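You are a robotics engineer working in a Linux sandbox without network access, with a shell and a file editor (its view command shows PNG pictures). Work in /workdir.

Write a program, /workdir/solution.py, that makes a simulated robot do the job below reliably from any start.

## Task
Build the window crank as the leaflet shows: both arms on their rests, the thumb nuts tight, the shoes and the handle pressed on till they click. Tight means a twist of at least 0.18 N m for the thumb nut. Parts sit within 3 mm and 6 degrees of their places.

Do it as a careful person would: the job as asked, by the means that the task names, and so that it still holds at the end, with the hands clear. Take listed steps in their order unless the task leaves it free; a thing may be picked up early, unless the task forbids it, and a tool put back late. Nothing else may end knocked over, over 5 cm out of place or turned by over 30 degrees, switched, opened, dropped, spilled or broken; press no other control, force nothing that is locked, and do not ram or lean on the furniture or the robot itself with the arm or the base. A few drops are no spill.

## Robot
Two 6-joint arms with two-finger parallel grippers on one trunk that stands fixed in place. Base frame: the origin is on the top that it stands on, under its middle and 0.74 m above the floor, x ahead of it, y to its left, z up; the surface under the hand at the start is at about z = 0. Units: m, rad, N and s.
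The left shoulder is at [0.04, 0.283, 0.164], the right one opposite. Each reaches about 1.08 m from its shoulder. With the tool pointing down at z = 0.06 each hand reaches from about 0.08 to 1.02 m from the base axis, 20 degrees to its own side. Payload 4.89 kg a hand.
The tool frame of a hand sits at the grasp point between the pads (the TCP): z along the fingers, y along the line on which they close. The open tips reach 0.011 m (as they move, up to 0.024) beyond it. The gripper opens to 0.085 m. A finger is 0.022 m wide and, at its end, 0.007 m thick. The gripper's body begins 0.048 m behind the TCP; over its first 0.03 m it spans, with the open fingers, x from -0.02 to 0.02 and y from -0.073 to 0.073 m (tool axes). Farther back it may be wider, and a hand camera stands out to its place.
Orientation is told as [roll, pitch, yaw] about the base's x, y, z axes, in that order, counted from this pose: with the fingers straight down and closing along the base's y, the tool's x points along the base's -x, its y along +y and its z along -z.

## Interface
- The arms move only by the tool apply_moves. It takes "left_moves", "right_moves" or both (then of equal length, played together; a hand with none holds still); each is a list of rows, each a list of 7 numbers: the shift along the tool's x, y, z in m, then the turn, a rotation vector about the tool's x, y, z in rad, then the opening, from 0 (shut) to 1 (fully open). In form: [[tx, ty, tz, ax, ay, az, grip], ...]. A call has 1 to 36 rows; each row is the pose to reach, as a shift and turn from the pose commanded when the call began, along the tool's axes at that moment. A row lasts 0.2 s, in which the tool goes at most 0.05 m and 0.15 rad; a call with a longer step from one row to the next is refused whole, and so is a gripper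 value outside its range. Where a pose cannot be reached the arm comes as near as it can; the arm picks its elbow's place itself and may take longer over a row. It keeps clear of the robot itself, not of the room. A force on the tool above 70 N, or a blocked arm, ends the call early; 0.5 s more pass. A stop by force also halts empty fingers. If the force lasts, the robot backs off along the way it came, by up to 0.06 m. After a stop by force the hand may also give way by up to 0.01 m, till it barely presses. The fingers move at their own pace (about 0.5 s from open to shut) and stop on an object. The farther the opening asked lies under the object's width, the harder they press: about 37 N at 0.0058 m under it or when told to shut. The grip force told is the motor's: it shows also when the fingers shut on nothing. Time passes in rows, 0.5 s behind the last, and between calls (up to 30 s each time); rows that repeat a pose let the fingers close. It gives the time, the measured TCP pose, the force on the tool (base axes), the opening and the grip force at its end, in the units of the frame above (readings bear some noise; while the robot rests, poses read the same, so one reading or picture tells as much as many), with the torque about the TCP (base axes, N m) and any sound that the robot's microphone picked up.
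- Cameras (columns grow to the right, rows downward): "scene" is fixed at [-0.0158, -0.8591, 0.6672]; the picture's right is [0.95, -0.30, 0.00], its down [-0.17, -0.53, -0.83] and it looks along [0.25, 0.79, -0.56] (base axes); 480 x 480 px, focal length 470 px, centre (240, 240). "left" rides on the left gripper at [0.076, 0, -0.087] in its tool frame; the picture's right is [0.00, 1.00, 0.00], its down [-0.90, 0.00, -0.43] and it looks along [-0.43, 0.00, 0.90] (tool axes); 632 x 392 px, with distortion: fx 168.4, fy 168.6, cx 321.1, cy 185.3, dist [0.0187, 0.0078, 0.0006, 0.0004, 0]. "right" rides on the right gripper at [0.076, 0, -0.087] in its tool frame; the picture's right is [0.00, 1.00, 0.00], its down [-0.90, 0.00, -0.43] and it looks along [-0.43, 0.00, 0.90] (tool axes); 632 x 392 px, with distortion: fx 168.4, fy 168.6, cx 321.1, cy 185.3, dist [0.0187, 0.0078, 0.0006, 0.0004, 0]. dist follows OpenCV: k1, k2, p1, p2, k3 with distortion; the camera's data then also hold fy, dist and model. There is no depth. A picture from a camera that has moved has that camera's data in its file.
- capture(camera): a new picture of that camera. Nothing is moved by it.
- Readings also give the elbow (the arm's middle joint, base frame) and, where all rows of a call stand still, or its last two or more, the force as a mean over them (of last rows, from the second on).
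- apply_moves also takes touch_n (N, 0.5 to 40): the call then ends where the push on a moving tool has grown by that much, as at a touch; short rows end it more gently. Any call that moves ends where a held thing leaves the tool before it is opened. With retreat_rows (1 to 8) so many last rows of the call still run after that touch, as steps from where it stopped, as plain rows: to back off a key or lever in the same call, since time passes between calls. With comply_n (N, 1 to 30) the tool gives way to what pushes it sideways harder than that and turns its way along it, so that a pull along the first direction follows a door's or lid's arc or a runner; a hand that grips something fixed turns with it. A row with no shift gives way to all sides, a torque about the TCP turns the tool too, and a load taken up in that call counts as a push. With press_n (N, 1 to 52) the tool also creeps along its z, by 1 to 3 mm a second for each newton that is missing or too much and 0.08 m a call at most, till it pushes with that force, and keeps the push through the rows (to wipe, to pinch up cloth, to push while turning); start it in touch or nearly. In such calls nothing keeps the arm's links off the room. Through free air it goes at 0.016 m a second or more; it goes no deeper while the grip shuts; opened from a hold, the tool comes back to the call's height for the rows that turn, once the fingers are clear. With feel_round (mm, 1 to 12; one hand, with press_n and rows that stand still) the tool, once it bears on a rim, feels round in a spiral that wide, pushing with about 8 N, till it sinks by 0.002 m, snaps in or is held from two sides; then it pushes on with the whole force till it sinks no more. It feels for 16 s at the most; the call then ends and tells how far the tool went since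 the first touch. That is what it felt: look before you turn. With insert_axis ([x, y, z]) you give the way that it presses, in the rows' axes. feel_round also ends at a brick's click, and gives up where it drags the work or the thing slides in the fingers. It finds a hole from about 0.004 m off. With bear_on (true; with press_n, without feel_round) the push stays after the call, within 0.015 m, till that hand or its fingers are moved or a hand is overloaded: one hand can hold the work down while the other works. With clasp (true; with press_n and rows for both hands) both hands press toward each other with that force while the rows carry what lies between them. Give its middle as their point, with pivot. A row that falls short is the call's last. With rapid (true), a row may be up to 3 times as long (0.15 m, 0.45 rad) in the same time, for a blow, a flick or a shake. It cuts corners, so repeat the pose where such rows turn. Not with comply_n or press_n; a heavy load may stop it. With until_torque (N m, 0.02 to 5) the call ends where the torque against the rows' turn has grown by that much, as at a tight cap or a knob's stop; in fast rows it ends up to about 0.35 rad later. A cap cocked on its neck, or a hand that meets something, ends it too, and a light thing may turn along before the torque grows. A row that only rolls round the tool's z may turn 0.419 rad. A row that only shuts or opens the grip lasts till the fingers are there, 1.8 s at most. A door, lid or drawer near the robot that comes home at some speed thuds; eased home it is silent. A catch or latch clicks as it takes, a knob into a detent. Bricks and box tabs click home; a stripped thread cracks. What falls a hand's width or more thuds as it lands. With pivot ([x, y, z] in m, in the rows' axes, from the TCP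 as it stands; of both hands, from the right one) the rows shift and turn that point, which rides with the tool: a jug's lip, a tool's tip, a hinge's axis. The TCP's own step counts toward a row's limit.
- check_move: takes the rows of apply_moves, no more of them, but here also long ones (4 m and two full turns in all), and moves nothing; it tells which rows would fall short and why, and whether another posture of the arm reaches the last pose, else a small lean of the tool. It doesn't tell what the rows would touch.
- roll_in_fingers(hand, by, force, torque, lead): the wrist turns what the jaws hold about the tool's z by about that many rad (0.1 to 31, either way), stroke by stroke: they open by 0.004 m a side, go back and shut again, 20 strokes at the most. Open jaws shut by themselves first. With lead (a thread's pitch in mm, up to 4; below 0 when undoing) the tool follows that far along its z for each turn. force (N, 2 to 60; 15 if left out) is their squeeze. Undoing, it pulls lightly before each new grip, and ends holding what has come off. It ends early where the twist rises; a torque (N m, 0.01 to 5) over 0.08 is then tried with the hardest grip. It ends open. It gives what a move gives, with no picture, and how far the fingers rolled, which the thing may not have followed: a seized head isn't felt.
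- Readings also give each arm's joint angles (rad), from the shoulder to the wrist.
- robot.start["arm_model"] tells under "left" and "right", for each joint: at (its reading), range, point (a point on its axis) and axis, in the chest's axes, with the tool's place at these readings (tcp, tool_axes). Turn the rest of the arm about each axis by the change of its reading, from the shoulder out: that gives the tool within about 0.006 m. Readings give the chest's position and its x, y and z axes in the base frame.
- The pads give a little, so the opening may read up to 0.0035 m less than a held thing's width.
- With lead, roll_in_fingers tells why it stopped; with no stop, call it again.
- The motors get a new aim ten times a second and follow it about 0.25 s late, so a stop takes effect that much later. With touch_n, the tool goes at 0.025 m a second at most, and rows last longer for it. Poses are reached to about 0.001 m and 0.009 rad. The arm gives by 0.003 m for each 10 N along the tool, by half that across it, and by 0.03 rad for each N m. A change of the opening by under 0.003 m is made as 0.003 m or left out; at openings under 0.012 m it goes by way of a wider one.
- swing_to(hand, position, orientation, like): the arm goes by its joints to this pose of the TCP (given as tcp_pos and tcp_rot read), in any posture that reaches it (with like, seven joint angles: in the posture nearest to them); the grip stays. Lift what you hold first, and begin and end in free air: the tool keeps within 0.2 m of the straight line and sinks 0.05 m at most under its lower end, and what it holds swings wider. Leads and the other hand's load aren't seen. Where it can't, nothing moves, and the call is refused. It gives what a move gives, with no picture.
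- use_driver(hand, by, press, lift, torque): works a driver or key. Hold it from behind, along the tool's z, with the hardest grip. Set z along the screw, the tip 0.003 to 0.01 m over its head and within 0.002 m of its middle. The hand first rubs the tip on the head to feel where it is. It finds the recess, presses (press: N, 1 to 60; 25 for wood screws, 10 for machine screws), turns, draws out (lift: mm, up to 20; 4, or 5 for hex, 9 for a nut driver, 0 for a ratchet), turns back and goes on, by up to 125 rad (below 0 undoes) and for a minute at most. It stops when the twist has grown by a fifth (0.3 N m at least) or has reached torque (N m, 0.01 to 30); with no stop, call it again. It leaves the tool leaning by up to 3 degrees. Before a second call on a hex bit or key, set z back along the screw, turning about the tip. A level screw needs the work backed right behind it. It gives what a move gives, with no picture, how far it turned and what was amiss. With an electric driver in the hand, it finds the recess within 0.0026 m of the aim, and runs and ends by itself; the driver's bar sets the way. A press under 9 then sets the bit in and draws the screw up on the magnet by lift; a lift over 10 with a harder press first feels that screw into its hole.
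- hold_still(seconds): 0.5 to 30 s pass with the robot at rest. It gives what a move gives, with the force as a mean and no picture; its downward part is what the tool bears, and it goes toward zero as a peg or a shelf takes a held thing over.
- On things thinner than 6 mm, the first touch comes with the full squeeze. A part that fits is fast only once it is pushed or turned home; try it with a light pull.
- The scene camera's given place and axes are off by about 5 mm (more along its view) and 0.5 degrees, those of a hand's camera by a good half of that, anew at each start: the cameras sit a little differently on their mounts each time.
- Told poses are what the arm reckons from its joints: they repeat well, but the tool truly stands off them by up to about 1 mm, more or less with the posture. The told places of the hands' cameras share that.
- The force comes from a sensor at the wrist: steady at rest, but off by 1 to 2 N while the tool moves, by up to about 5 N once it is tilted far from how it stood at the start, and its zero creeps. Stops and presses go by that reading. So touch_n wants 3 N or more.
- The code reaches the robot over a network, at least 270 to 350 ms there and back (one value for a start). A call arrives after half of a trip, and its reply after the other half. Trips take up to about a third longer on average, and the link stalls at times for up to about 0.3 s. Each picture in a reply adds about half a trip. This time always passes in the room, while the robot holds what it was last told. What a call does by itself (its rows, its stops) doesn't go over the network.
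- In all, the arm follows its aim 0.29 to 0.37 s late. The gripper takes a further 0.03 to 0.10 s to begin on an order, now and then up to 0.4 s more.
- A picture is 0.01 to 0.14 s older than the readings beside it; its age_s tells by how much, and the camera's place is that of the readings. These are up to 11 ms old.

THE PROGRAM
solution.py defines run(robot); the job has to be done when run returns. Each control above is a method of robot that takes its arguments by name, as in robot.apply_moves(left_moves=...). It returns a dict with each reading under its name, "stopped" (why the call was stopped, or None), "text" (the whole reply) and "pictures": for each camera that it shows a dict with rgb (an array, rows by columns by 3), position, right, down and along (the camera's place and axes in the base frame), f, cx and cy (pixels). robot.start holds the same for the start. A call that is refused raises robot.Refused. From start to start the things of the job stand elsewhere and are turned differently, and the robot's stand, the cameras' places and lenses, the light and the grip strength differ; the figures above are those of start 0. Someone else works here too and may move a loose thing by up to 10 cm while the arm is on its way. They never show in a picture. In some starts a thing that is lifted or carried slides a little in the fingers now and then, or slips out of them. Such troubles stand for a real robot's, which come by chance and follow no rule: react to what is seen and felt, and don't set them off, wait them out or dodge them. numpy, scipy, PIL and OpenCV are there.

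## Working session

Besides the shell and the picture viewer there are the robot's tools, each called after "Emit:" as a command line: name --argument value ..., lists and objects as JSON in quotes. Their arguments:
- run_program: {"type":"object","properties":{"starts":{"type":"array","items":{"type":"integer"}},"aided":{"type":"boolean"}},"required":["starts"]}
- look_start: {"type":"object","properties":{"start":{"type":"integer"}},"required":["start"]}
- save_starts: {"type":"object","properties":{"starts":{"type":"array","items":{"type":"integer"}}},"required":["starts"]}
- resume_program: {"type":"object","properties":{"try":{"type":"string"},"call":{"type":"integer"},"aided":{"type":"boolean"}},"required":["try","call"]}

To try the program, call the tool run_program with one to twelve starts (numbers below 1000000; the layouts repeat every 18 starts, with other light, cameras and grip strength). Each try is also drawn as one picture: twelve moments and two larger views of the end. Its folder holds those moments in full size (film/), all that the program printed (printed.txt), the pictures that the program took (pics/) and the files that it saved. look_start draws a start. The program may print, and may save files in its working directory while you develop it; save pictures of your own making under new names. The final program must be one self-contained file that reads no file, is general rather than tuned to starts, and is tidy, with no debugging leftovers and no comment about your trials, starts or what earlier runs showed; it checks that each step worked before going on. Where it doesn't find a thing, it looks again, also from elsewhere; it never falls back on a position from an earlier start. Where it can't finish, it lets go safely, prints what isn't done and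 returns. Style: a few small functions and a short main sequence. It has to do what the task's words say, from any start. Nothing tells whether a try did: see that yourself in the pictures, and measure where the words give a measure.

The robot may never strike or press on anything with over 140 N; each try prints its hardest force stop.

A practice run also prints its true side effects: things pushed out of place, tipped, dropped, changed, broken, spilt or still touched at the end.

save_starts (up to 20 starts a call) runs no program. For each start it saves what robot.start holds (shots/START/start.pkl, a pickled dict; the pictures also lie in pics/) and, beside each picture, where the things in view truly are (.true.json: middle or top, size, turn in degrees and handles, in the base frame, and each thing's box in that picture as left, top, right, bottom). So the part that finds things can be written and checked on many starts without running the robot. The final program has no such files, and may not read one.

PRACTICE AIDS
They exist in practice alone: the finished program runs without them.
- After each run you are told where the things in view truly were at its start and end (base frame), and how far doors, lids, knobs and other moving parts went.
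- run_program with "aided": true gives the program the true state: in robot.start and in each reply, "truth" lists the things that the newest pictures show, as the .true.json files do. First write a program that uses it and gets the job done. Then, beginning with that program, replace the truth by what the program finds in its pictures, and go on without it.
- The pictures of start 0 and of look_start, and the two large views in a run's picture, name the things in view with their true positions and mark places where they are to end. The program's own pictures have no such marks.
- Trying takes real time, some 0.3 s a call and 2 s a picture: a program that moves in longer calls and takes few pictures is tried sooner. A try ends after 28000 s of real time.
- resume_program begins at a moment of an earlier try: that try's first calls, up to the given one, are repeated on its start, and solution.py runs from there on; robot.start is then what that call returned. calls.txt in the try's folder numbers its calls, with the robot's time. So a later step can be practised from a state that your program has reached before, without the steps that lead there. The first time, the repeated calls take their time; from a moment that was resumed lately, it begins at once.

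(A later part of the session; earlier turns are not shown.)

```bash
cd /workdir && cat src/75_scout.py src/47_stray.py; cat dev/trace.py; cat /tmp/inj.py
```

```text
# ---------------------------------------------------------------- getting to know the bench

LIKENESS = {"base": 0.3, "leaflet": 0.3, "board": 0.3, "cover": 0.55, "arm": 0.55, "worm": 0.5, "handle": 0.65,
            "nut": 0.4, "bushing": 0.45, "shoe": 0.42}


def survey(cell):
    """Pictures of the whole bench from above the leaflet's height."""
    views, x = [], cell.dice.uniform(0.33, 0.38)
    for hand in cell.hands:
        hand.glide(shift(0, 0, max(0.0, 0.36 - hand.pose[2, 3])) @ hand.aim)
    for hand, side in zip(cell.hands, (1, -1)):
        for y in (0.1, 0.38, 0.66):
            with contextlib.suppress(NoWay):
                cell.travel(hand, upright([x, side * y, 0.33]) @ turn(12 * DEG * Y))
                views.append(cell.look(hand))
        cell.park(hand)
    return views


def best_sighting(cell, kind, views, radius, centre=None, but=()):
    """The best likeness of the kind in the views, near the given centre or else below each camera, with its pose."""
    found = [sighting(kind, view, cell.besides(*but), view.eye if centre is None else centre, radius, cell.clutter_gaps > 0.01)
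             for view in views]
    return max(found, key=lambda pair: pair[0])


def fit_sliding(shape, poses, views, along, across=0):
    """The best fit from the poses, slid by up to so many mm along and across a long thing."""
    poses = [T @ shift(x * MM, y * MM, 0) for T in poses for x in range(-along, along + 1, 8) for y in range(-across, across + 1, 12)]
    for reaches, kept in (((4,), 12), ((4, 3, 2), 1)):
        poses = [fit(shape, T, views, (6, 8, 0.1, 0.1, 0.1, 3), reaches) for T in poses]
        poses = sorted(poses, key=lambda T: -evidence(shape, T, views))[:kept]
    return poses[0]


def find_fixture(cell, kind, views, radius, centre=None):
    """Adds the base, a board or the leaflet. Little of the leaflet shows, so all sightings of it are tried."""
    sighted = sorted((best_sighting(cell, kind, [view], radius, centre) for view in views), key=lambda pair: -pair[0])
    rivals, across, sureness = (len(views), 12, 0.32) if kind == "leaflet" else (1, 0, 0.15)
    poses, views = [T for score, T in sighted[:rivals] if score > LIKENESS[kind]], [view.among(cell.things) for view in views]
    T = fit_sliding(SHAPES[kind], poses, views, 72, across) if poses else None
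    if T is None or support(SHAPES[kind], T, views).mean() < sureness:
        raise Trouble(f"the {kind} was not found")
    cell.things.append(Thing(kind, T))
    return cell.things[-1]


def map_clutter(cell, views):
    """Marks as clutter each wide patch that no view shows as bare table and no known thing accounts for."""
    bare = np.zeros(GROUND.shape[:2], bool)
    for view in views:
        maps, seen = top_view(view, GROUND, ())
        bare |= seen & (maps["table"] > 0.5)
    points = GROUND[~bare]
    bare[~bare] = np.min([thing.shape.clearance(thing.pose, points) for thing in cell.things], axis=0) < 0.02
    clutter = cv2.morphologyEx((~bare).astype(np.uint8), cv2.MORPH_OPEN, cv2.getStructuringElement(cv2.MORPH_ELLIPSE, (31, 31)))
    cell.clutter_top, cell.clutter_gaps = 0.145, PITCH * cv2.distanceTransform(1 - clutter, cv2.DIST_L2, 5)


def fit_with_camera(shape, start, views):
    """The shape's pose as the views show it, once the mount of their camera has been corrected to suit them."""
    hand, found = views[0].hand, []
    for x, y in itertools.product((0, -4 * MM, 4 * MM), repeat=2):
        hand.mount = MOUNT @ shift(x, y, 0)
        T = fit_sliding(shape, [start], views, 24)
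        T = fit(shape, T, views, (5, 5, 0.5, 0.1, 0.1, 2), (6, 5, 4, 3, 2, 1.5, 1.5), calibrate=True)
        found.append((evidence(shape, T, views), T, hand.mount))
    _, T, hand.mount = max(found, key=lambda result: result[0])
    return T


def calibrate(cell, hand):
    """Corrects the hand's camera from four views of the base, and notes where this hand sees the base."""
    base, views = cell.base, []
    for reach in (0.18, 0.15, 0.15, 0.15):
        views.append(cell.look_at(carry(base.pose, 0.1 * Z), reach, [hand], views).among(cell.besides(base)))
    T = fit_with_camera(base.shape, base.pose, views)
    if support(base.shape, T, views).mean() < 0.35:
        raise Trouble("the base does not look as it should")
    if hand is cell.hands[0]:
        cell.move_base(T)
    hand.skew = inv(base.pose) @ T


def shows_label(view, T):
    """Whether the view shows the base, taken at about this pose, paler at the label's place than above and below it."""
    T = fit(SHAPES["base"], T, [view], (4, 4, 2, 0.1, 0.1, 1), (5, 3, 2, 1.5))
    points = carry(T, MM * np.array([(x, -45.3, z) for z in range(9, 60, 3) for x in range(55, 150, 4)]))
    redness = np.median(sample(hues(view.picture["rgb"])[1], view.project(points.reshape(17, -1, 3))), axis=1)
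    return view.sees(points).mean() > 0.6 and (np.minimum(redness[:-10], redness[10:]) - redness[5:-5]).max() > 0.07


def face_crank_side(cell):
    """Turns the base's frame so that the side with the label is at -y."""
    sides = sorted((cell.base.pose, cell.base.pose @ turn(np.pi * Z)), key=lambda T: -T[0, 1])
    for (reach, slant), T in itertools.product(((0.22, 0), (0.15, 0.6), (0.15, -0.6)), sides):
        with contextlib.suppress(NoWay):
            view = cell.look_at(carry(T, [0.1, -0.045, 0.033]), reach, facing=T[:3, :3] @ [slant, 1, -0.9])
            if shows_label(view.among(cell.besides(cell.base)), T):
                return cell.move_base(T)
    raise Trouble("the crank side's label was not found")


def notice(cell, views, radius=0.22):
    """Adds the parts that are still missing from the stock and show in the views."""
    for kind, count in STOCK.items():
        while len(cell.all(kind)) < count:
            score, T = best_sighting(cell, kind, views, radius)
            if score < LIKENESS[kind]:
                break
            cell.things.append(Thing(kind, T))


def take_stock(cell, board):
    """Looks over a parts board and around it, and tells from the parts on it where its rails or cradles are."""
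    views = [cell.look_at(carry(board.pose, [0, y, 0.01]), 0.27, facing=0.1 * X - Z) for y in (-0.07, 0.07)]
    board.pose = fit(board.shape, board.pose, [view.among(cell.things) for view in views], (4, 4, 0.1, 0.1, 0.1, 2))
    notice(cell, views)
    for kind, name in (("worm", "worm board"), ("arm", "gear board")):
        for x, y, _ in (carry(inv(board.pose), part.middle) for part in cell.all(kind)):
            if abs(x) < 0.09 and abs(y) < 0.145:
                board.shape, board.pose = SHAPES[name], board.pose @ turn(np.pi * (y < 0) * Z)


def get_to_know(cell):
    views = survey(cell)
    cell.things, cell.clutter_gaps = cell.all("foot"), np.ones(GROUND.shape[:2])
    cell.base = find_fixture(cell, "base", views, 0.36)
    for kind, offset, radius in (("leaflet", 0.2 * X, 0.35), ("board", 0.31 * Y, 0.18), ("board", -0.31 * Y, 0.18)):
        find_fixture(cell, kind, views, radius, cell.base.pose[:3, 3] + offset)
    leaflet = cell.all("leaflet")[0]
    cell.wall = leaflet.pose[0, 3] + 0.16
    map_clutter(cell, views)
    face_crank_side(cell)
    for hand in cell.hands:
        calibrate(cell, hand)
    leaflet.pose = fit_sliding(leaflet.shape, [leaflet.pose], [view.among(cell.besides(leaflet)) for view in views], 8, 12)
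    for board in cell.all("board"):
        take_stock(cell, board)
    for kind, count in STOCK.items():
        near = np.mean([part.middle for part in cell.all(kind)] or [cell.base.middle], axis=0)
        search(cell, near, lambda: len(cell.all(kind)) == count, tries=4)


def find_base_again(cell):
    """Looks whether the base has been pushed, and follows it."""
    base, views = cell.base, []
    for _ in range(3):
        views.append(cell.look_at(base.middle, 0.25, [views[0].hand] if views else None, views))
        skew, built = views[0].hand.skew, [thing for thing in cell.things if thing.seat is not None]
        sighted = best_sighting(cell, "base", views, 0.15, base.middle, [base, *built])[1]
        starts = [base.pose @ skew, *(sighted @ turn(a * Z) for a in (0, np.pi) if sighted is not None)]
        for T in (T for T in starts if T[:3, 0] @ base.pose[:3, 0] > 0):
            cell.move_base(T @ inv(skew))
            T = fit_sliding(base.shape, [T], [view.among(cell.besides(base)) for view in views], 24)
            T = fit(base.shape, T, views, (2, 2, 0.3, 0.05, 0.05, 1), (2, 1.5))
            if support(base.shape, T, views).mean() > 0.35:
                return cell.move_base(T @ inv(skew))
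        cell.move_base(starts[0] @ inv(skew))
    raise Trouble("the base was not found again")


def loose(cell, kind):
    return [part for part in cell.all(kind) if part.seat is None]


def search(cell, around, found, tries=99):
    """Looks for missing parts until found() holds, first around the given point, then all over the job's place."""
    spots = [np.array([x, cell.base.pose[1, 3] + y, 0]) for x in (0.16, 0.42) for y in (-0.45, -0.22, 0, 0.22, 0.45)]
    spots = [around * [1, 1, 0], *sorted(spots, key=lambda spot: np.linalg.norm(spot - around))]
    for facing, spot in itertools.islice(itertools.product((-Z, -0.5 * X - Z), spots), tries):
        if not found():
            with contextlib.suppress(NoWay):
                notice(cell, [cell.look_at(spot, 0.28, facing=facing)])
    return found()


def inspect(cell, part):
    """Measures a loose part from close by, following it if it has been moved. Returns whether it was there."""
    kind, looks, views, sighted = part.kind, [], [], []
    for _ in range(7):
        try:
            looks.append(cell.look_at(part.middle, 0.125 + min(part.shape.size, 0.07), [view.hand for view in views[:1]], looks,
                                      -Z if len(looks) > len(views) else None))
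        except NoWay:
            break
        found = (best_sighting(cell, kind, looks[-1:], radius, part.middle, [part]) for radius in (0.03, 0.15))
        T = next((T for score, T in found if score > LIKENESS[kind]), None)
        if T is not None and np.linalg.norm(carry(T, middle_of(kind)) - part.middle) > 0.03:
            part.pose, looks, views, sighted = T, [], [], []
        elif T is not None:
            views.append(looks[-1].among(cell.besides(part)))
            sighted.append(T)
            if len(views) > 1:
                part.pose, part.fallen = measure(kind, views, sighted), False
                plain = abs(part.pose[2, 2]) > np.cos(1 * DEG) and support(part.shape, part.pose, views).mean() > 0.4
                if plain or len(views) > 2:
                    break
        elif len(looks) > 2 * len(views) + 1:
            break
    return len(views) > 1


def hunt(cell, part):
    """Looks for a part that may lie anyhow, on the work or beside it: from afar, then from close by.
    Returns whether it was there."""
    views, centre = [], part.middle * [1, 1, 0] + 0.09 * Z
    for reach, radius, least in ((0.22, 0.16, 0.9), (0.125 + min(part.shape.size, 0.07), 0.05, 1.25)):
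        for k in range(3):
            with contextlib.suppress(NoWay):
                views.append(cell.look_at(centre, reach, [view.hand for view in views[:1]], views[len(views) - k:]))
        score, T = stray_pose(part.kind, views, cell.besides(part), centre, radius, cell.clutter_gaps > 0.01, cell.dice) if views else (0, None)
        print(f"   hunt {part.kind} {score:.2f}")
        if score < least:
            return False
        part.pose = T
        centre = part.middle
    return True


def lies_plainly(part):
    return lowest(part.shape, part.pose) < 0.03 and (part.kind in ROUND or part.pose[2, 2] > np.cos(12 * DEG))


def locate(cell, kind, near):
    """The loose part of the kind that lies nearest to the point, freshly measured."""
    guessed = False
    for _ in range(5):
        if not loose(cell, kind):
            if guessed:
                break
            guessed = not search(cell, near, lambda: loose(cell, kind))
            if guessed:
                cell.things.append(Thing(kind, cell.base.pose @ shift(cell.dice.uniform(-0.15, 0.15), 0, 0)))
            for part in loose(cell, kind):
                part.fallen = True
        part = min(loose(cell, kind), key=lambda part: np.linalg.norm(part.middle - near))
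        hunted = part.fallen and hunt(cell, part)
        if hunted and not lies_plainly(part) or inspect(cell, part) or hunted:
            return part
        cell.things.remove(part)
        near = part.middle
    raise Trouble(f"no loose {kind} was found")


# ---------------------------------------------------------------- finding a part that has fallen and may lie anyhow

def on_table(view, points):
    """Where the rays from the view's eye through the points meet the table."""
    eye = view.eye.astype(points.dtype)
    return eye[:2] - (points - eye)[..., :2] * (eye[2] / np.minimum(points[..., 2:] - eye[2], -0.01))


def new_edges(view, known):
    """For each pixel, how clearly it lies on an edge that no known thing has."""
    strength = np.linalg.norm(view.slopes, axis=2)
    ridges = cv2.morphologyEx(strength, cv2.MORPH_TOPHAT, np.ones((5, 5))) ** 2
    edges = ridges / (ridges + (0.6 * view.faint) ** 2)
    for thing in known:
        points = view.among(other for other in known if other is not thing).edges(thing.shape, thing.pose, 1.5)[0]
        for pixel in view.project(points).round().astype(int).tolist():
            cv2.circle(edges, pixel, 2, 0, -1)
    return edges


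def traces(view, materials, known, grid):
    """How much the view shows of each material, and of edges to them, that no known thing accounts for: as layers
    over a grid of points on the table."""
    patches = [cv2.morphologyEx(view.materials[material], cv2.MORPH_OPEN, np.ones((3, 3))) for material in materials]
    edges = new_edges(view, known) * cv2.dilate(sum(patches), np.ones((5, 5)))
    layers = sample(np.dstack([*(patch - 0.4 for patch in patches), edges]).astype(np.float32), view.project(grid))
    for thing in known:
        for solid, hidden in zip(thing.shape.solids, thing.shape.hides(thing.pose, grid.reshape(-1, 3), view.eye, 2 * MM)):
            if solid.material in materials:
                layers[hidden.reshape(grid.shape[:2]), materials.index(solid.material)] = 0
    return layers * top_view(view, grid, [thing for thing in known if thing.kind == "leaflet"], 8 * MM)[1][..., None]


class Spoor:
    """Scores many poses of a part at once, by how much of what is new in the views they account for."""

    def __init__(self, kind, views, known, centre, radius, open_ground, dice):
        shape, self.views = SHAPES[kind], views
        materials = sorted({solid.material for solid in shape.solids})
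        areas = np.cumsum([np.sort(solid.half)[1:].prod() for solid in shape.solids])
        solids = [shape.solids[k] for k in np.searchsorted(areas, np.linspace(0.01, 0.99, 40) * areas[-1])]
        inside = [carry(solid.place, solid.half * dice.uniform(-0.8, 0.8, 3)) for solid in solids]
        self.points = np.r_[inside, shape.points[np.linspace(0, len(shape.points) - 1, 60).astype(int)]] - middle_of(kind)
        self.layers = [materials.index(solid.material) for solid in solids] + [len(materials)] * 60
        areas = [window(on_table(view, centre), 1.5 * (radius + shape.size) + 0.04) for view in views]
        self.corners = [GROUND[area][0, 0, :2].astype(np.float32) for area in areas]
        self.maps = self.sharp = [traces(view, materials, known, GROUND[area]) * open_ground[area][..., None]
                                  for view, area in zip(views, areas)]

    def blur(self, width):
        self.maps = [cv2.GaussianBlur(layers, (0, 0), width / PITCH) for layers in self.sharp]

    def __call__(self, turns, middles):
        points = (self.points @ turns.as_matrix().transpose(0, 2, 1) + middles[:, None]).astype(np.float32)
        found = sum(sample(layers, (on_table(view, points) - corner)[..., ::-1] / PITCH)
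                    for view, corner, layers in zip(self.views, self.corners, self.maps))
        return 2.5 * found[:, range(100), self.layers].mean(1) / len(self.views) - 20 * np.maximum(-points[..., 2].min(1), 0)


def climb(spoor, centre, radius, dice):
    """The best turns and middles near centre: they start by chance and climb while the blur goes out of the views."""
    turns = Rotation.from_quat(dice.normal(size=(12000, 4)))
    middles = dice.uniform(np.maximum(centre - radius, [-1, -1, 0]), np.minimum(centre + radius, [1, 1, 0.14]), (len(turns), 3))
    levers = 1.5 * np.sqrt(spoor.points.var(0).sum() - spoor.points.var(0))
    for blur, rounds, kept in ((8 * MM, 4, 3000), (4 * MM, 20, 800), (2 * MM, 50, 250), (1 * MM, 60, 60)):
        spoor.blur(blur)
        scores = spoor(turns, middles)
        for _ in range(rounds):
            spins, slides = blur * np.exp(dice.normal(-0.5, 0.8, (2, len(scores), 1))) * dice.normal(size=(2, len(scores), 3))
            gains = np.maximum(spoor(turns * Rotation.from_rotvec(spins / levers), middles + slides) - scores, 0)
            taken = gains[:, None] > 0
            turns, middles, scores = turns * Rotation.from_rotvec(taken * spins / levers), middles + taken * slides, scores + gains
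        best = np.argsort(-scores)[:kept]
        turns, middles = turns[best], middles[best]
    return turns, middles


def right_side(kind, T, views):
    """The pose with the worm's z axis upward, or with that side of a flat part up which the views show."""
    if kind == "worm":
        return frame(T[:3, 3], Z - T[2, 1] * T[:3, 1], np.cross(T[:3, 1], Z))
    if kind in TELLS:
        marks, flip = TELLS[kind]
        return max((T, T @ flip), key=lambda T: sum((view.edges(marks, T, 1.5)[3] - 0.3).sum() for view in views))
    return T


def stray_pose(kind, views, known, centre, radius, open_ground, dice):
    """The pose within radius of centre, at any tilt and height, at which the views look most like the kind,
    after its score."""
    spoor, shape, middle = Spoor(kind, views, known, centre, radius, open_ground, dice), SHAPES[kind], middle_of(kind)
    turns, middles = climb(spoor, centre, radius, dice)
    poses = [shift(place) @ turn(vector) @ shift(-middle) for vector, place in zip(turns.as_rotvec(), middles)]
    if kind in TELLS:
        poses = [T if T[2, 2] > 0 else T @ TELLS[kind][1] for T in poses]
    else:
        poses += [T @ turn(np.pi * X) for T in poses[:20]]
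    views = [view.among(known) for view in views]
    for reaches, kept in (((4,), 15), ((3, 2, 1.5), 1)):
        poses = np.array([fit(shape, T, views, (2, 2, 2, 6, 6, 6), reaches) for T in poses])
        scores = spoor(Rotation.from_matrix(poses[:, :3, :3]), poses[:, :3, :3] @ middle + poses[:, :3, 3])
        for k, T in enumerate(poses):
            found, inside = support(shape, T, views), carry(T, spoor.points[:40] + middle) + MM * Z
            scores[k] += 2 * found.sum() / max(len(found), 0.4 * len(views) * len(shape.points))
            scores[k] -= sum(np.mean(thing.shape.clearance(thing.pose, inside) == 0) for thing in known)
        poses = poses[np.argsort(-scores)[:kept]]
    return scores.max(), right_side(kind, poses[0], views)

# ================= dev tracing (not part of the final program)
import pickle,time,traceback,os,glob
np.set_printoptions(suppress=True,linewidth=170,precision=1)
INJECT=None;ARMED=[False,0];RND=np.random.default_rng(int(time.time()));CALLS=[0];TRUTH=[None];LOG=[];VERB=int(os.environ.get('VERB',1))
OUT=open('trace.txt','w');_print=print
def print(*a,**k):
    _print(*a,**k,file=OUT,flush=True)
    if a and str(a[0]).startswith(('Trouble','cpu','Not','Done')): _print(*a,**k)
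class Rec:
    def __init__(s,r): s.r=r;s.start=r.start;s.Refused=r.Refused
    def __getattr__(s,n):
        def f(**k):
            mv=[a for a in k if a.endswith('_moves')]
            if INJECT and n=='apply_moves' and ARMED[0] and len(k)==1 and len(k[mv[0]])>5:
                ARMED[0]=False;rows=k[mv[0]];j=int(RND.integers(0,min(len(rows)-1,INJECT[1])))
                rows=rows[:j]+[r[:6]+[min(1,ARMED[1]/FULL+.15)] for r in rows[j:j+4]]
                s.r.apply_moves(**{mv[0]:rows});d=s.r.apply_moves(**{mv[0]:[[0]*7]*3});CALLS[0]+=2;print(f"  #{CALLS[0]} INJECTED drop at row {j}")
                return dict(d,stopped='the held thing left the tool')
            d=getattr(s.r,n)(**k);CALLS[0]+=1
            if n=='capture': TRUTH[0]=d.get('truth')
            side=k.get('hand') or k.get('camera') or ('left' if 'left_moves' in k else 'right')
            opts={a:b for a,b in k.items() if not a.endswith('_moves') and a not in('insert_axis','hand','by','force','torque','lead')}
            if n=='check_move':
                pass
            elif n!='capture' and (d['stopped'] or n[:4]=='roll' or (opts and list(opts)!=['touch_n']) or d.get('heard') or 'short' in d['text'] or 'near as' in d['text'] ):
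                extra=[l.split('; the commanded')[0].replace('the force on the tool changed by as much as was asked','touch') for l in d['text'].split('\n') if not l.startswith(('left_','right_','clock','chest','truth','stops so far')) and 'joints allow' not in l]
                print(f"  #{CALLS[0]} check",d['text'][:400]) if n=='check_move' else print(f"  #{CALLS[0]} {n[:5]} {side[0]} {opts} p{np.array(d[side+'_tcp_pos'])*1e3} f{np.array(d[side+'_force'])} o{d[side+'_opening']*1e3:.1f}",' | '.join(extra)[:420])
            return d
        return f
def pose_text(T): return f"{T[:3,3]*1e3} tilt{angle_between(T[:3,2],Z)/DEG:.0f}"
def wrap(name,after):
    f=globals()[name]
    def g(*a,**k):
        t=time.process_time();r=f(*a,**k);after(r,time.process_time()-t,*a,**k);return r
    globals()[name]=g
def off(kind,T,R=np.eye(3)):
    tr=TRUTH[0]
    if not tr: return ''
    while isinstance(tr,dict): tr=tr.get('things') or list(tr.values())[0]
    sk=SHAPES[kind].skin;m=carry(T,(sk.min(0)+sk.max(0))/2);c=[t for t in tr if kind in t['name'] and 'board' not in t['name']]
    if not c: return ''
    t=min(c,key=lambda t:np.linalg.norm(t['centre']-m));return f" ERR{(m-t['centre'])@R*1e3} t{t.get('tilt')}/{angle_between(T[:3,2],Z)/DEG:.0f}"
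_ch=check_hold
def check_hold(cell,hand,view):
    tip=hand.pose@shift(0,0,.02);T0=hand.load.pose;t=time.process_time();_ch(cell,hand,view);T=hand.load.pose;d=difference(inv(tip)@T@inv(T0)@tip,np.eye(4));sh=hand.load.shape
    print(f"  #{CALLS[0]} HOLD {hand.load.kind} x{hand.hold[0,3]*1e3:.0f} d{d[:3]*1e3} r{d[3:]/DEG} ev{evidence(sh,T0,[view]):.0f}>{evidence(sh,T,[view]):.0f}{off(hand.load.kind,T,tip[:3,:3])} {time.process_time()-t:.0f}s");LOG[-1]['fits'].append((hand.load.kind,T));LOG[-1]['still']=T0
def _refit(r,t,cell,thing,view,leeway,start=None,**k):
    d=difference(r[0],thing.pose if start is None else start)
    if 'axes' in k: d=np.r_[d[:3]@k['axes'],d[3:]@k['axes']]
    print(f"  #{CALLS[0]} refit {thing.kind}{' held' if 'axes' in k else ''} d{d[:3]*1e3} r{d[3:]/DEG} s{r[1]:.2f}{off(thing.kind,r[0],k.get('axes',np.eye(3)))}");LOG[-1]['fits'].append((thing.kind,r[0]))
wrap('refit',_refit)
def _inspect(r,t,cell,part):
    print(f" #{CALLS[0]} inspect {part.kind} {r} {pose_text(part.pose)} {t:.0f}s{off(part.kind,part.pose)}")
    for e in LOG[-2:]: e['fits'].append((part.kind,part.pose))
wrap('inspect',_inspect)
def _hunt(r,t,cell,part):
    print(f" #{CALLS[0]} HUNT {part.kind} {r} b{carry(inv(cell.base.pose),part.middle)*1e3} {t:.0f}s{off(part.kind,part.pose)}")
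    LOG[-1]['fits'].append((part.kind,part.pose))
wrap('hunt',_hunt)
def _sp(r,t,kind,views,known,centre,radius,og,dice): LOG[-1].setdefault('stray',[]).append(dict(kind=kind,n=len(views),known=[(k.kind,[n for n,s in SHAPES.items() if s is k.shape][0],k.pose) for k in known],centre=centre,radius=radius,r=r))
wrap('stray_pose',_sp)
wrap('shove',lambda r,t,cell,part:print(f"  #{CALLS[0]} shoved {t:.0f}s to b{carry(inv(cell.base.pose),part.middle)*1e3}"))
wrap('plan',lambda r,t,cell,part,g,goals:print(f"  plan {part.kind} {t:.0f}s",r and f"{r.hand.side} cost{r.grip.cost:.1f} lean{angle_between((part.pose@r.grip.tool)[:3,2],-Z)/DEG:.0f}/{angle_between((r.goal@r.grip.tool)[:3,2],-Z)/DEG:.0f} goal{pose_text(r.goal)}"))
wrap('pick',lambda r,t,cell,part,hand,grip:print(f"  #{CALLS[0]} picked o{hand.opening*1e3:.1f}"))
def _arm(r,t,cell,part,hand,grip):
    ARMED[:]=bool(INJECT) and RND.random()<INJECT[0]*.4**DROPS.get(STEP[0],0),hand.opening
    if ARMED[0]: DROPS[STEP[0]]=DROPS.get(STEP[0],0)+1
DROPS={};STEP=[0];wrap('pick',_arm)
wrap('calibrate',lambda r,t,cell,hand:print(f" cal {hand.side} skew{difference(hand.skew,np.eye(4))[:3]*1e3} base{cell.base.pose[:3,3]*1e3} yaw{rotvec(cell.base.pose)[2]/DEG:.1f}"))
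wrap('notice',lambda r,t,cell,*a,**k:print(f" #{CALLS[0]} notice {t:.0f}s",*[f"{p.kind[:3]}{(p.middle[:2]*1e3).round().astype(int)}" for p in cell.things if p.kind in STOCK and p.seat is None]))
_obj=Hand.objection
def objection(hand,poses):
    T=_obj(hand,poses)
    if T is not None:
        k=[i for i,P in enumerate(poses) if P is T][0];q=hand.arm.solve(T);o=''
        if q is not None:
            other=CELL[0].other(hand);_,root,fore,front=hand.arm.chain(q);f=np.pad(carry(T,finger_points(hand.opening)),((0,0),(0,1)));ob=np.concatenate(other.arm.chain(other.angles)[1:])
            o=f"own {ball_gap(root,front)*1e3:.0f}/{ball_gap(root,f)*1e3:.0f} other {ball_gap(ob,np.r_[front,fore,root[9:]])*1e3:.0f}/{ball_gap(ob,f)*1e3:.0f} mast {ball_gap(MAST,np.r_[front,fore])*1e3:.0f} pan{other.angles[0]:.2f}"
        print(f"  #{CALLS[0]} objection {hand.side[0]} {k+1}/{len(poses)} {T[:3,3]*1e3} berth{CELL[0].berth*1e3:.0f}",o)
    return T
Hand.objection=objection;CELL=[None]
_look=Cell.look
def look(self,hand):
    v=_look(self,hand);pic=dict(v.picture);pic['rgb']=None
    LOG.append(dict(call=CALLS[0],pic=pic,side=hand.side,opening=hand.opening,mount=hand.mount,hue=hand.table_hue,balls=v.balls.astype(np.float32),pose=hand.pose,things=[(t.kind,t.pose) for t in self.things],fits=[],truth=TRUTH[0]))
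    return v
Cell.look=look
def checkpoint(cell,k):
    pickle.dump(dict(k=k,calls=CALLS[0],things=[(t.kind,[n for n,s in SHAPES.items() if s is t.shape][0],t.pose,t.seat) for t in cell.things],gaps=cell.clutter_gaps.astype(np.float16),
        hands=[dict(mount=h.mount,table_hue=h.table_hue,skew=h.skew,gap=h.gap,aim=h.aim,arm=vars(h.arm)) for h in cell.hands]),open(f'ck{k}.pkl','wb'))
    print(f"== step {k} at call {CALLS[0]}")
def restore(robot,path):
    c=pickle.load(open(path,'rb'));CALLS[0]=c['calls']
    if 'arm_model' not in robot.start:
        s=pickle.load(open('/workdir/shots/0/start.pkl','rb'));robot.start=dict(robot.start,arm_model=s['arm_model'])
    cell=Cell(robot);cell.things=[]
    for kind,sh,pose,seat in c['things']:
        t=Thing(kind,pose);t.shape=SHAPES[sh];t.seat=seat;cell.things.append(t)
    cell.base=cell.all('base')[0];cell.wall=cell.all('leaflet')[0].pose[0,3]+.16;cell.clutter_top,cell.clutter_gaps=.145,c['gaps'].astype(float)
    for h,d in zip(cell.hands,c['hands']): vars(h.arm).update(d.pop('arm'));vars(h).update(d)
    return cell,c['k']
def judge(cell):
    tr=[]
    for h in cell.hands: cell.park(h)
    for f in (-Z+.6*cell.base.pose[:3,1],):
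        cell.look_at(cell.base.middle+.04*Z,.24,facing=f);t=TRUTH[0]
        while isinstance(t,dict): t=t.get('things') or list(t.values())[0]
        tr+=t or []
    b=[t for t in tr if 'base' in t['name']]
    if not b: return
    B=shift(*b[0]['centre'][:2],0)@turn(b[0]['yaw']*DEG*Z);want=dict(worm=(0,-15,80),arm=(88.5,0,85),cover=(0,0,92),nut=(31.5,0,109),shoe=(156.7,0,89),handle=(0,-75,53));out=[]
    for t in tr:
        for k,w in want.items():
            if k in t['name'] and 'board' not in t['name']:
                p=carry(inv(B),t['centre'])*1e3;p[0]=abs(p[0]);e=np.linalg.norm(p-w);out.append(f"{k[:3]}{e:.0f}"+(f"/t{t['tilt']}" if k not in('worm','handle') and t['tilt']>2 else ''))
    _print('judge',*out)
def run(robot):
    robot=Rec(robot)
    try:
        if RESUME: cell,k0=restore(robot,RESUME)
        else: cell=Cell(robot);k0=0
        CELL[0]=cell
        for k,(name,step) in enumerate(STEPS):
            STEP[0]=k
            if k>=k0 and k<STOP:
                if k: checkpoint(cell,k)
                print(name);attempt(cell,step)
        checkpoint(cell,min(STOP,len(STEPS)))
        if 'experiment' in globals(): experiment(cell)
        elif TRUTH[0]: judge(cell)
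    except Exception as e: print(traceback.format_exc()[-1500:]);_print('FAILED',STEP[0],repr(e),traceback.format_exc()[-500:]*(not isinstance(e,Trouble)))
    finally: pickle.dump(LOG,open('log.pkl','wb'));print('cpu',round(time.process_time()),'calls',CALLS[0]);OUT.close()
INJECT=(0.25,12)
```

```bash
cd /workdir && cat src/30_parts.py; cat dev/ck.py; cat tx; ./tx 040_124 91 60
```

```text
# ---------------------------------------------------------------- the things of the job

def base_shape():
    """x runs along the base, and the crank side is at -y."""
    s = Shape("wood", 3).box((-180, 180), (-45, 45), (0, 62))
    s.made_of("grey").box((-172.4, 172.4), (-30.6, 30.6), (62, 65)).outline(172.4, 30.6, 65)
    for k, j in itertools.product((-1, 1), repeat=2):
        s.box((k * 5.75, k * 49.9), (j * 25.9, j * 30.1), (65, 90.1), edges=True).ring((k * 100, j * 20, 67.7), Z, 3)
    for k in (-1, 1):
        s.box((-5.75, 5.75), (k * 25.9, k * 30.1), (65, 75), edges=True)
        s.rod((k * 31.5, 0, 65), (k * 31.5, 0, 111.7), 3.85, (True, False)).ring((k * 31.5, 0, 112.7), Z, 2.9)
        s.box((k * 146.5, k * 167.4), (-10.3, 11), (65, 77.3), edges=True)
        s.box((k * 146.5, k * 167.4), (-12.6, -10.3), (65, 83.2), edges=True)
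    return s


def arm_shape():
    s = Shape("grey", 2).rod((0, 0, 0), (0, 0, 4), 22, (False, False), False).ring((0, 0, 4), Z, 4.1)
    s.ring((0, 0, 4), Z, 22.2, 35, 45).ring((0, 0, 4), Z, 22.2, -80, 45).ring((126.9, 0, 4), Z, 8.2, -90, 180)
    for k in (-1, 1):
        s.line((20, k * 11.8, 4), (35.3, k * 8.2, 4), (126.9, k * 8.2, 4))
    s.box((20, 133), (-8, 8), (0, 4))
    return s.rod((125, 0, 4), (125, 0, 14), 3.5, (False, False), False)


def worm_shape():
    s = Shape("brass").rod((0, -24.7, 0), (0, 24.7, 0), 7.8).made_of("grey")
    return s.rod((0, 24.7, 0), (0, 35.6, 0), 5, (False, True)).rod((0, -24.7, 0), (0, -66, 0), 4.6, (False, True))


def handle_shape():
    """The socket's mouth is at the origin and faces +y; the arm runs along x."""
    s = Shape("grey").rod((0, 0, 0), (0, -22, 0), 9.35).ring((0, 0, 0), Y, 5.5)
    s.box((9.35, 57.5), (-21.3, -15.2), (-4.6, 4.6), edges=True)
    return s.rod((53, -25, 0), (53, -43, 0), 9.45, (False, False)).rod((53, -43, 0), (53, -46.2, 0), 6.8, (False, True), False)


def cover_shape():
    s = Shape("grey", 2).box((-56.1, 56.1), (-29.1, 29.1), (10, 18), edges=True)
    for k in (-1, 1):
        s.rod((k * 31.5, 0, 0), (k * 31.5, 0, 10), 9, (False, False), False).ring((k * 31.5, 0, 18), Z, 4.5)
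    return s


def board_shape(*blocks):
    s = Shape("wood", 4).box((-90, 90), (-145, 145), (0, 9)).outline(90, 145, 9)
    for xs, y, top in blocks:
        s.box(xs, (y - 4, y + 4), (9, top))
    return s


def leaflet_shape():
    """Its foot lies along x, and it leans back towards +y."""
    s = Shape("grey", 6).box((-210, 210), (0, 172), (0, 297), place=turn(-27 * DEG * X))
    return s.line((-210, 67, 132), (-210, 0, 0), (210, 0, 0), (210, 67, 132))


def bored(shape, radius, *heights):
    for z in heights:
        shape.ring((0, 0, z), Z, radius)
    return shape


SHAPES = {
    "base": base_shape(),
    "leaflet": leaflet_shape(),
    "foot": Shape().rod((0, 0, 0), (0, 0, 30), 76),
    "board": board_shape(),
    "gear board": board_shape(*[((-79, 79), y, 21) for y in (-15, 83, 121)]),
    "worm board": board_shape(*[((-62, -38), y, 26) for y in (61, 119)]),
    "worm": worm_shape(),
    "arm": arm_shape(),
    "cover": cover_shape(),
    "handle": handle_shape(),
    "bushing": bored(Shape("white", 1).rod((0, 0, -6), (0, 0, 6), 10.75), 4.55, -6, 6),
    "shoe": bored(Shape("black", 1).rod((0, 0, -7), (0, 0, 5.5), 8.8, (True, False)).rod((0, 0, 5.5), (0, 0, 6.5), 8.1, (False, True), False),
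                  4.6, -7),
    "nut": bored(Shape("brass", 1).rod((0, 0, -5.2), (0, 0, 5.2), 12.8).rod((0, 0, -11.4), (0, 0, -5.2), 6.6, (True, False)),
                 4.15, -11.4, 5.5),
}
# For the flat parts: the edges that only one side has, and the turn that brings the other side up.
TELLS = {"arm": (Shape().box((20, 133), (-8, 8), (0, 4)).rod((125, 0, 4), (125, 0, 14), 3.5), shift(4 * MM * Z) @ turn(np.pi * X)),
         "cover": (Shape().box((-56, 56), (-29, 29), (10, 18)).rod((-31.5, 0, 0), (-31.5, 0, 10), 9).rod((31.5, 0, 0), (31.5, 0, 10), 9),
                   shift(28 * MM * Z) @ turn(np.pi * X))}
STOCK = {"cover": 1, "arm": 2, "worm": 1, "handle": 1, "nut": 2, "bushing": 2, "shoe": 2}
ROUND = ("bushing", "shoe", "nut")


class Thing:
    """Something on the bench. A part that has been built in has a seat: its pose in the base's frame."""

    def __init__(self, kind, pose):
        self.kind, self.pose, self.seat = kind, pose, None
        self.shape = SHAPES[kind]
        self.width = 0.0  # between the pads, while it is held
        self.clicked = False
        self.fallen = False  # it may lie anyhow, and on the work as well

    @property
    def middle(self):
        return carry(self.pose, middle_of(self.kind))


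@functools.cache
def middle_of(kind):
    skin = SHAPES[kind].skin
    return np.zeros(3) if kind in ROUND else (skin.min(0) + skin.max(0)) / 2


exec(open('/workdir/dev/show.py').read().split("if __name__")[0])
def world(run,k):
    p=glob.glob('/workdir/runs/'+run.replace('_','_start'))[0];c=pickle.load(open(f'{p}/ck{k}.pkl','rb'))
    cell=Cell(types.SimpleNamespace(start=pickle.load(open('/workdir/shots/0/start.pkl','rb'))));cell.things=[]
    for kind,sh,pose,seat in c['things']:
        t=Thing(kind,pose);t.shape=SHAPES[sh];t.seat=seat;cell.things.append(t)
    cell.base=cell.all('base')[0];cell.wall=cell.all('leaflet')[0].pose[0,3]+.16;cell.clutter_top,cell.clutter_gaps=.145,c['gaps'].astype(float)
    for h,d in zip(cell.hands,c['hands']): vars(h.arm).update(d.pop('arm'));vars(h).update(d)
    return cell
lean=lambda T:angle_between(T[:3,2],-Z)/DEG
def truth(e):
    t=e.get('truth')
    while isinstance(t,dict): t=t.get('things') or list(t.values())[0]
    return t or []
#!/bin/bash
grep -v "refit\|notice\|picked\|objection\|^ *File\|^ *[~^]" /workdir/runs/${1/_/_start}/trace.txt | grep -v "touch_n" | sed -E 's/ +/ /g; s/head pan, tilt: \[[^]]*\]( \|)?//' | cut -c1-130 | uniq | sed -z -E 's/\n hunt [a-z]+ ([0-9.]+)/ h\1/g' | tail -n +${2:-1} | head -n ${3:-70}
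 #1312 HUNT handle True b[ -36.9 -105.7 16.5] 24s ERR[ 0. 0.4 -0.9] t17/90
 plan handle 1s None
 #1319 shoved 2s to b[ -28.6 -136.5 16.4] h2.58 h2.43
 #1338 HUNT handle True b[ -28.1 -112.1 16.8] 26s ERR[ 0.2 -0. -0.5] t17/91
 plan handle 1s None
 #1345 shoved 2s to b[ -19.5 -142.5 16.8]
Trouble: the handle could not be stood up h2.61 h2.45
 #1369 HUNT handle True b[ -24.9 -113.6 16.9] 23s ERR[ 0.1 0.1 -0.7] t17/91
 plan handle 1s None
 #1376 shoved 2s to b[ -40.6 -141.4 16.9] h2.71 h2.49
 #1395 HUNT handle True b[ -31.5 -115.9 17.1] 25s ERR[ 0.1 -0.2 -0.5] t17/91
 plan handle 1s None
 #1402 shoved 2s to b[ -20.1 -146.4 17. ] h2.61 h2.44
 #1421 HUNT handle True b[ -30.3 -116.2 16.7] 24s ERR[-0.2 -0.4 -0.9] t17/92
 plan handle 1s None
 #1428 shoved 2s to b[ -19.9 -146.3 16.6] h2.52 h2.43
 #1447 HUNT handle True b[ -25.7 -122. 16.7] 24s ERR[-0.3 0.3 -0.8] t17/90
 plan handle 1s None
 #1454 shoved 2s to b[ -36.6 -152. 16.8] h2.58 h2.40
 #1473 HUNT handle True b[ -31.4 -125.3 17. ] 25s ERR[-0.2 0.2 -0.5] t17/90
 plan handle 1s None
 #1480 shoved 2s to b[ -19.9 -155.9 17. ] h2.48 h2.41
 #1499 HUNT handle True b[ -31.4 -125.4 17. ] 24s ERR[-0.3 0.2 -0.6] t17/90
 plan handle 1s None
 #1506 shoved 2s to b[ -17. -154.5 16.9]
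Trouble: the handle could not be stood up h2.52 h2.34
 #1532 HUNT handle True b[ -30.4 -126.1 16.9] 24s ERR[-0.5 0.1 -0.7] t17/89
 plan handle 1s None
 #1539 shoved 2s to b[ -16.1 -154.7 16.9] h2.60 h2.41
 #1558 HUNT handle True b[ -21.9 -142.6 17. ] 24s ERR[ 0.5 0.4 -0.7] t17/91
 plan handle 2s None
 #1565 shoved 1s to b[ -38.6 -170.4 17. ] h2.54 h2.38
 #1584 HUNT handle True b[ -28.1 -147.8 16.9] 24s ERR[-0.3 -0. -0.8] t17/91
 plan handle 0s left cost3.9 lean34/45 goal[137.7 14.4 9.5] tilt15 h2.61 h2.53
 #1617 HUNT handle True b[ -48.1 -200.6 9.2] 23s ERR[ 0.1 -0.3 -1.5] t90/1
 #1623 inspect handle True [142.1 13.8 9.3] tilt0 5s ERR[-0.1 -0.3 -0.7] t90/0
 plan handle 0s right cost0.3 lean15/15 goal[334.1 -70.3 139.8] tilt0
DROP handle [81.5 -7.4 12.4] h1.26 h1.72
 #1656 HUNT handle True b[86.5 1.1 85.9] 26s ERR[ 0.2 -0.3 0.5] t135/47
 plan handle 0s left cost1.7 lean18/15 goal[ 185.9 -133. 20.8] tilt15 h2.79 h2.75
 #1693 HUNT handle True b[ 126.3 -138.4 9.1] 25s ERR[-0.2 0.3 -1.1] t90/2
 #1699 inspect handle True [ 183.9 -136.2 8.9] tilt0 6s ERR[ 0.1 0.3 -1.1] t90/0
 plan handle 0s right cost-0.0 lean0/0 goal[329.2 21.2 136.1] tilt0
DROP handle [-35.9 -1.3 12.7] h1.63 h1.78
 #1732 HUNT handle True b[-35.3 -1.6 110.7] 26s ERR[ 0.1 -0.4 0. ] t90/2
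 plan handle 0s left cost0.3 lean2/0 goal[ 185.5 -132.4 10. ] tilt0 h2.90 h2.67
 #1770 HUNT handle True b[ 128.3 -137.6 8.7] 24s ERR[-0.5 0.2 -1.5] t90/1
 #1776 inspect handle True [ 185.4 -132.8 8.9] tilt0 6s ERR[-0.2 0.1 -1.1] t90/0
 plan handle 0s right cost0.1 lean0/0 goal[366.6 -64.5 136.6] tilt0
 #1789 HOLD handle x24 d[ 0.1 -0. 0.2] r[ 0.5 -1.4 0.6] ev-3>6 ERR[-1.3 -0.3 0.5] t89/2 1s
cpu 1226 calls 1794
```

```bash
cd /workdir && cat dev/show.py | head -60; ./py dev/show.py 040_124 1312:300 1338:300 1473:300 1584:300
```

```text
# show.py RUN call[:zoomwidth] ... ; draws the fits of these pictures
exec(open('/workdir/dev/core.py').read())
np.set_printoptions(suppress=True,linewidth=170,precision=1)
def load(run):
    run=glob.glob(f'/workdir/runs/{run}*' if '_' not in run else '/workdir/runs/'+run.replace('_','_start'))[0];L={}
    fs=sorted([f for f in glob.glob(run+'/pics/*.png') if '/000_' not in f],key=lambda f:int(f.split('/')[-1].split('_')[0]))
    E=pickle.load(open(run+'/log.pkl','rb'))
    if len(fs)!=len(E): print('pictures',len(fs),'entries',len(E))
    for e,f in zip(E[::-1],fs[::-1]):
        e['file']=f;L[e['call']]=e
    return L
def view_of(e):
    f=e['file']
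    pic=dict(e['pic'],rgb=cv2.imread(f)[...,::-1].copy())
    return View(pic,types.SimpleNamespace(mount=e['mount'],opening=e['opening'],table_hue=e['hue'],side=e['side']),e['balls'].astype(float))
def things_of(e): return [Thing(k,T) for k,T in e['things']]
if __name__=='__main__':
    L=load(sys.argv[1]);ims=[]
    for a in sys.argv[2:]:
        c,*o=a.split(':');e=L[int(c)];v=view_of(e);items=[(SHAPES[k],T) for k,T in e['fits']]
        if 'n' in o: items=[]
        if 'all' in o: items=[(SHAPES[k],T) for k,T in e['things'] if k!='foot']
        w=[int(x) for x in o if x.isdigit()]
        if w:
            P=carry(e['fits'][-1][1],middle_of(e['fits'][-1][0])) if e['fits'] and 't' not in o else carry(v.tool,[0,0,.04])
            im=draw(v,items,P,w[0],w[0]*392/632,632/w[0]);im=cv2.resize(im,(632,392))
        else:
            P=carry(v.camera,[-.03,.06,1]);im=draw(v,items,P,632,392,1)
        cv2.putText(im,a,(4,14),0,.5,(255,255,0));ims.append(im)
    save('/tmp/a.png',grid(ims,2 if len(ims)<5 else 3))
pictures 340 entries 339
```

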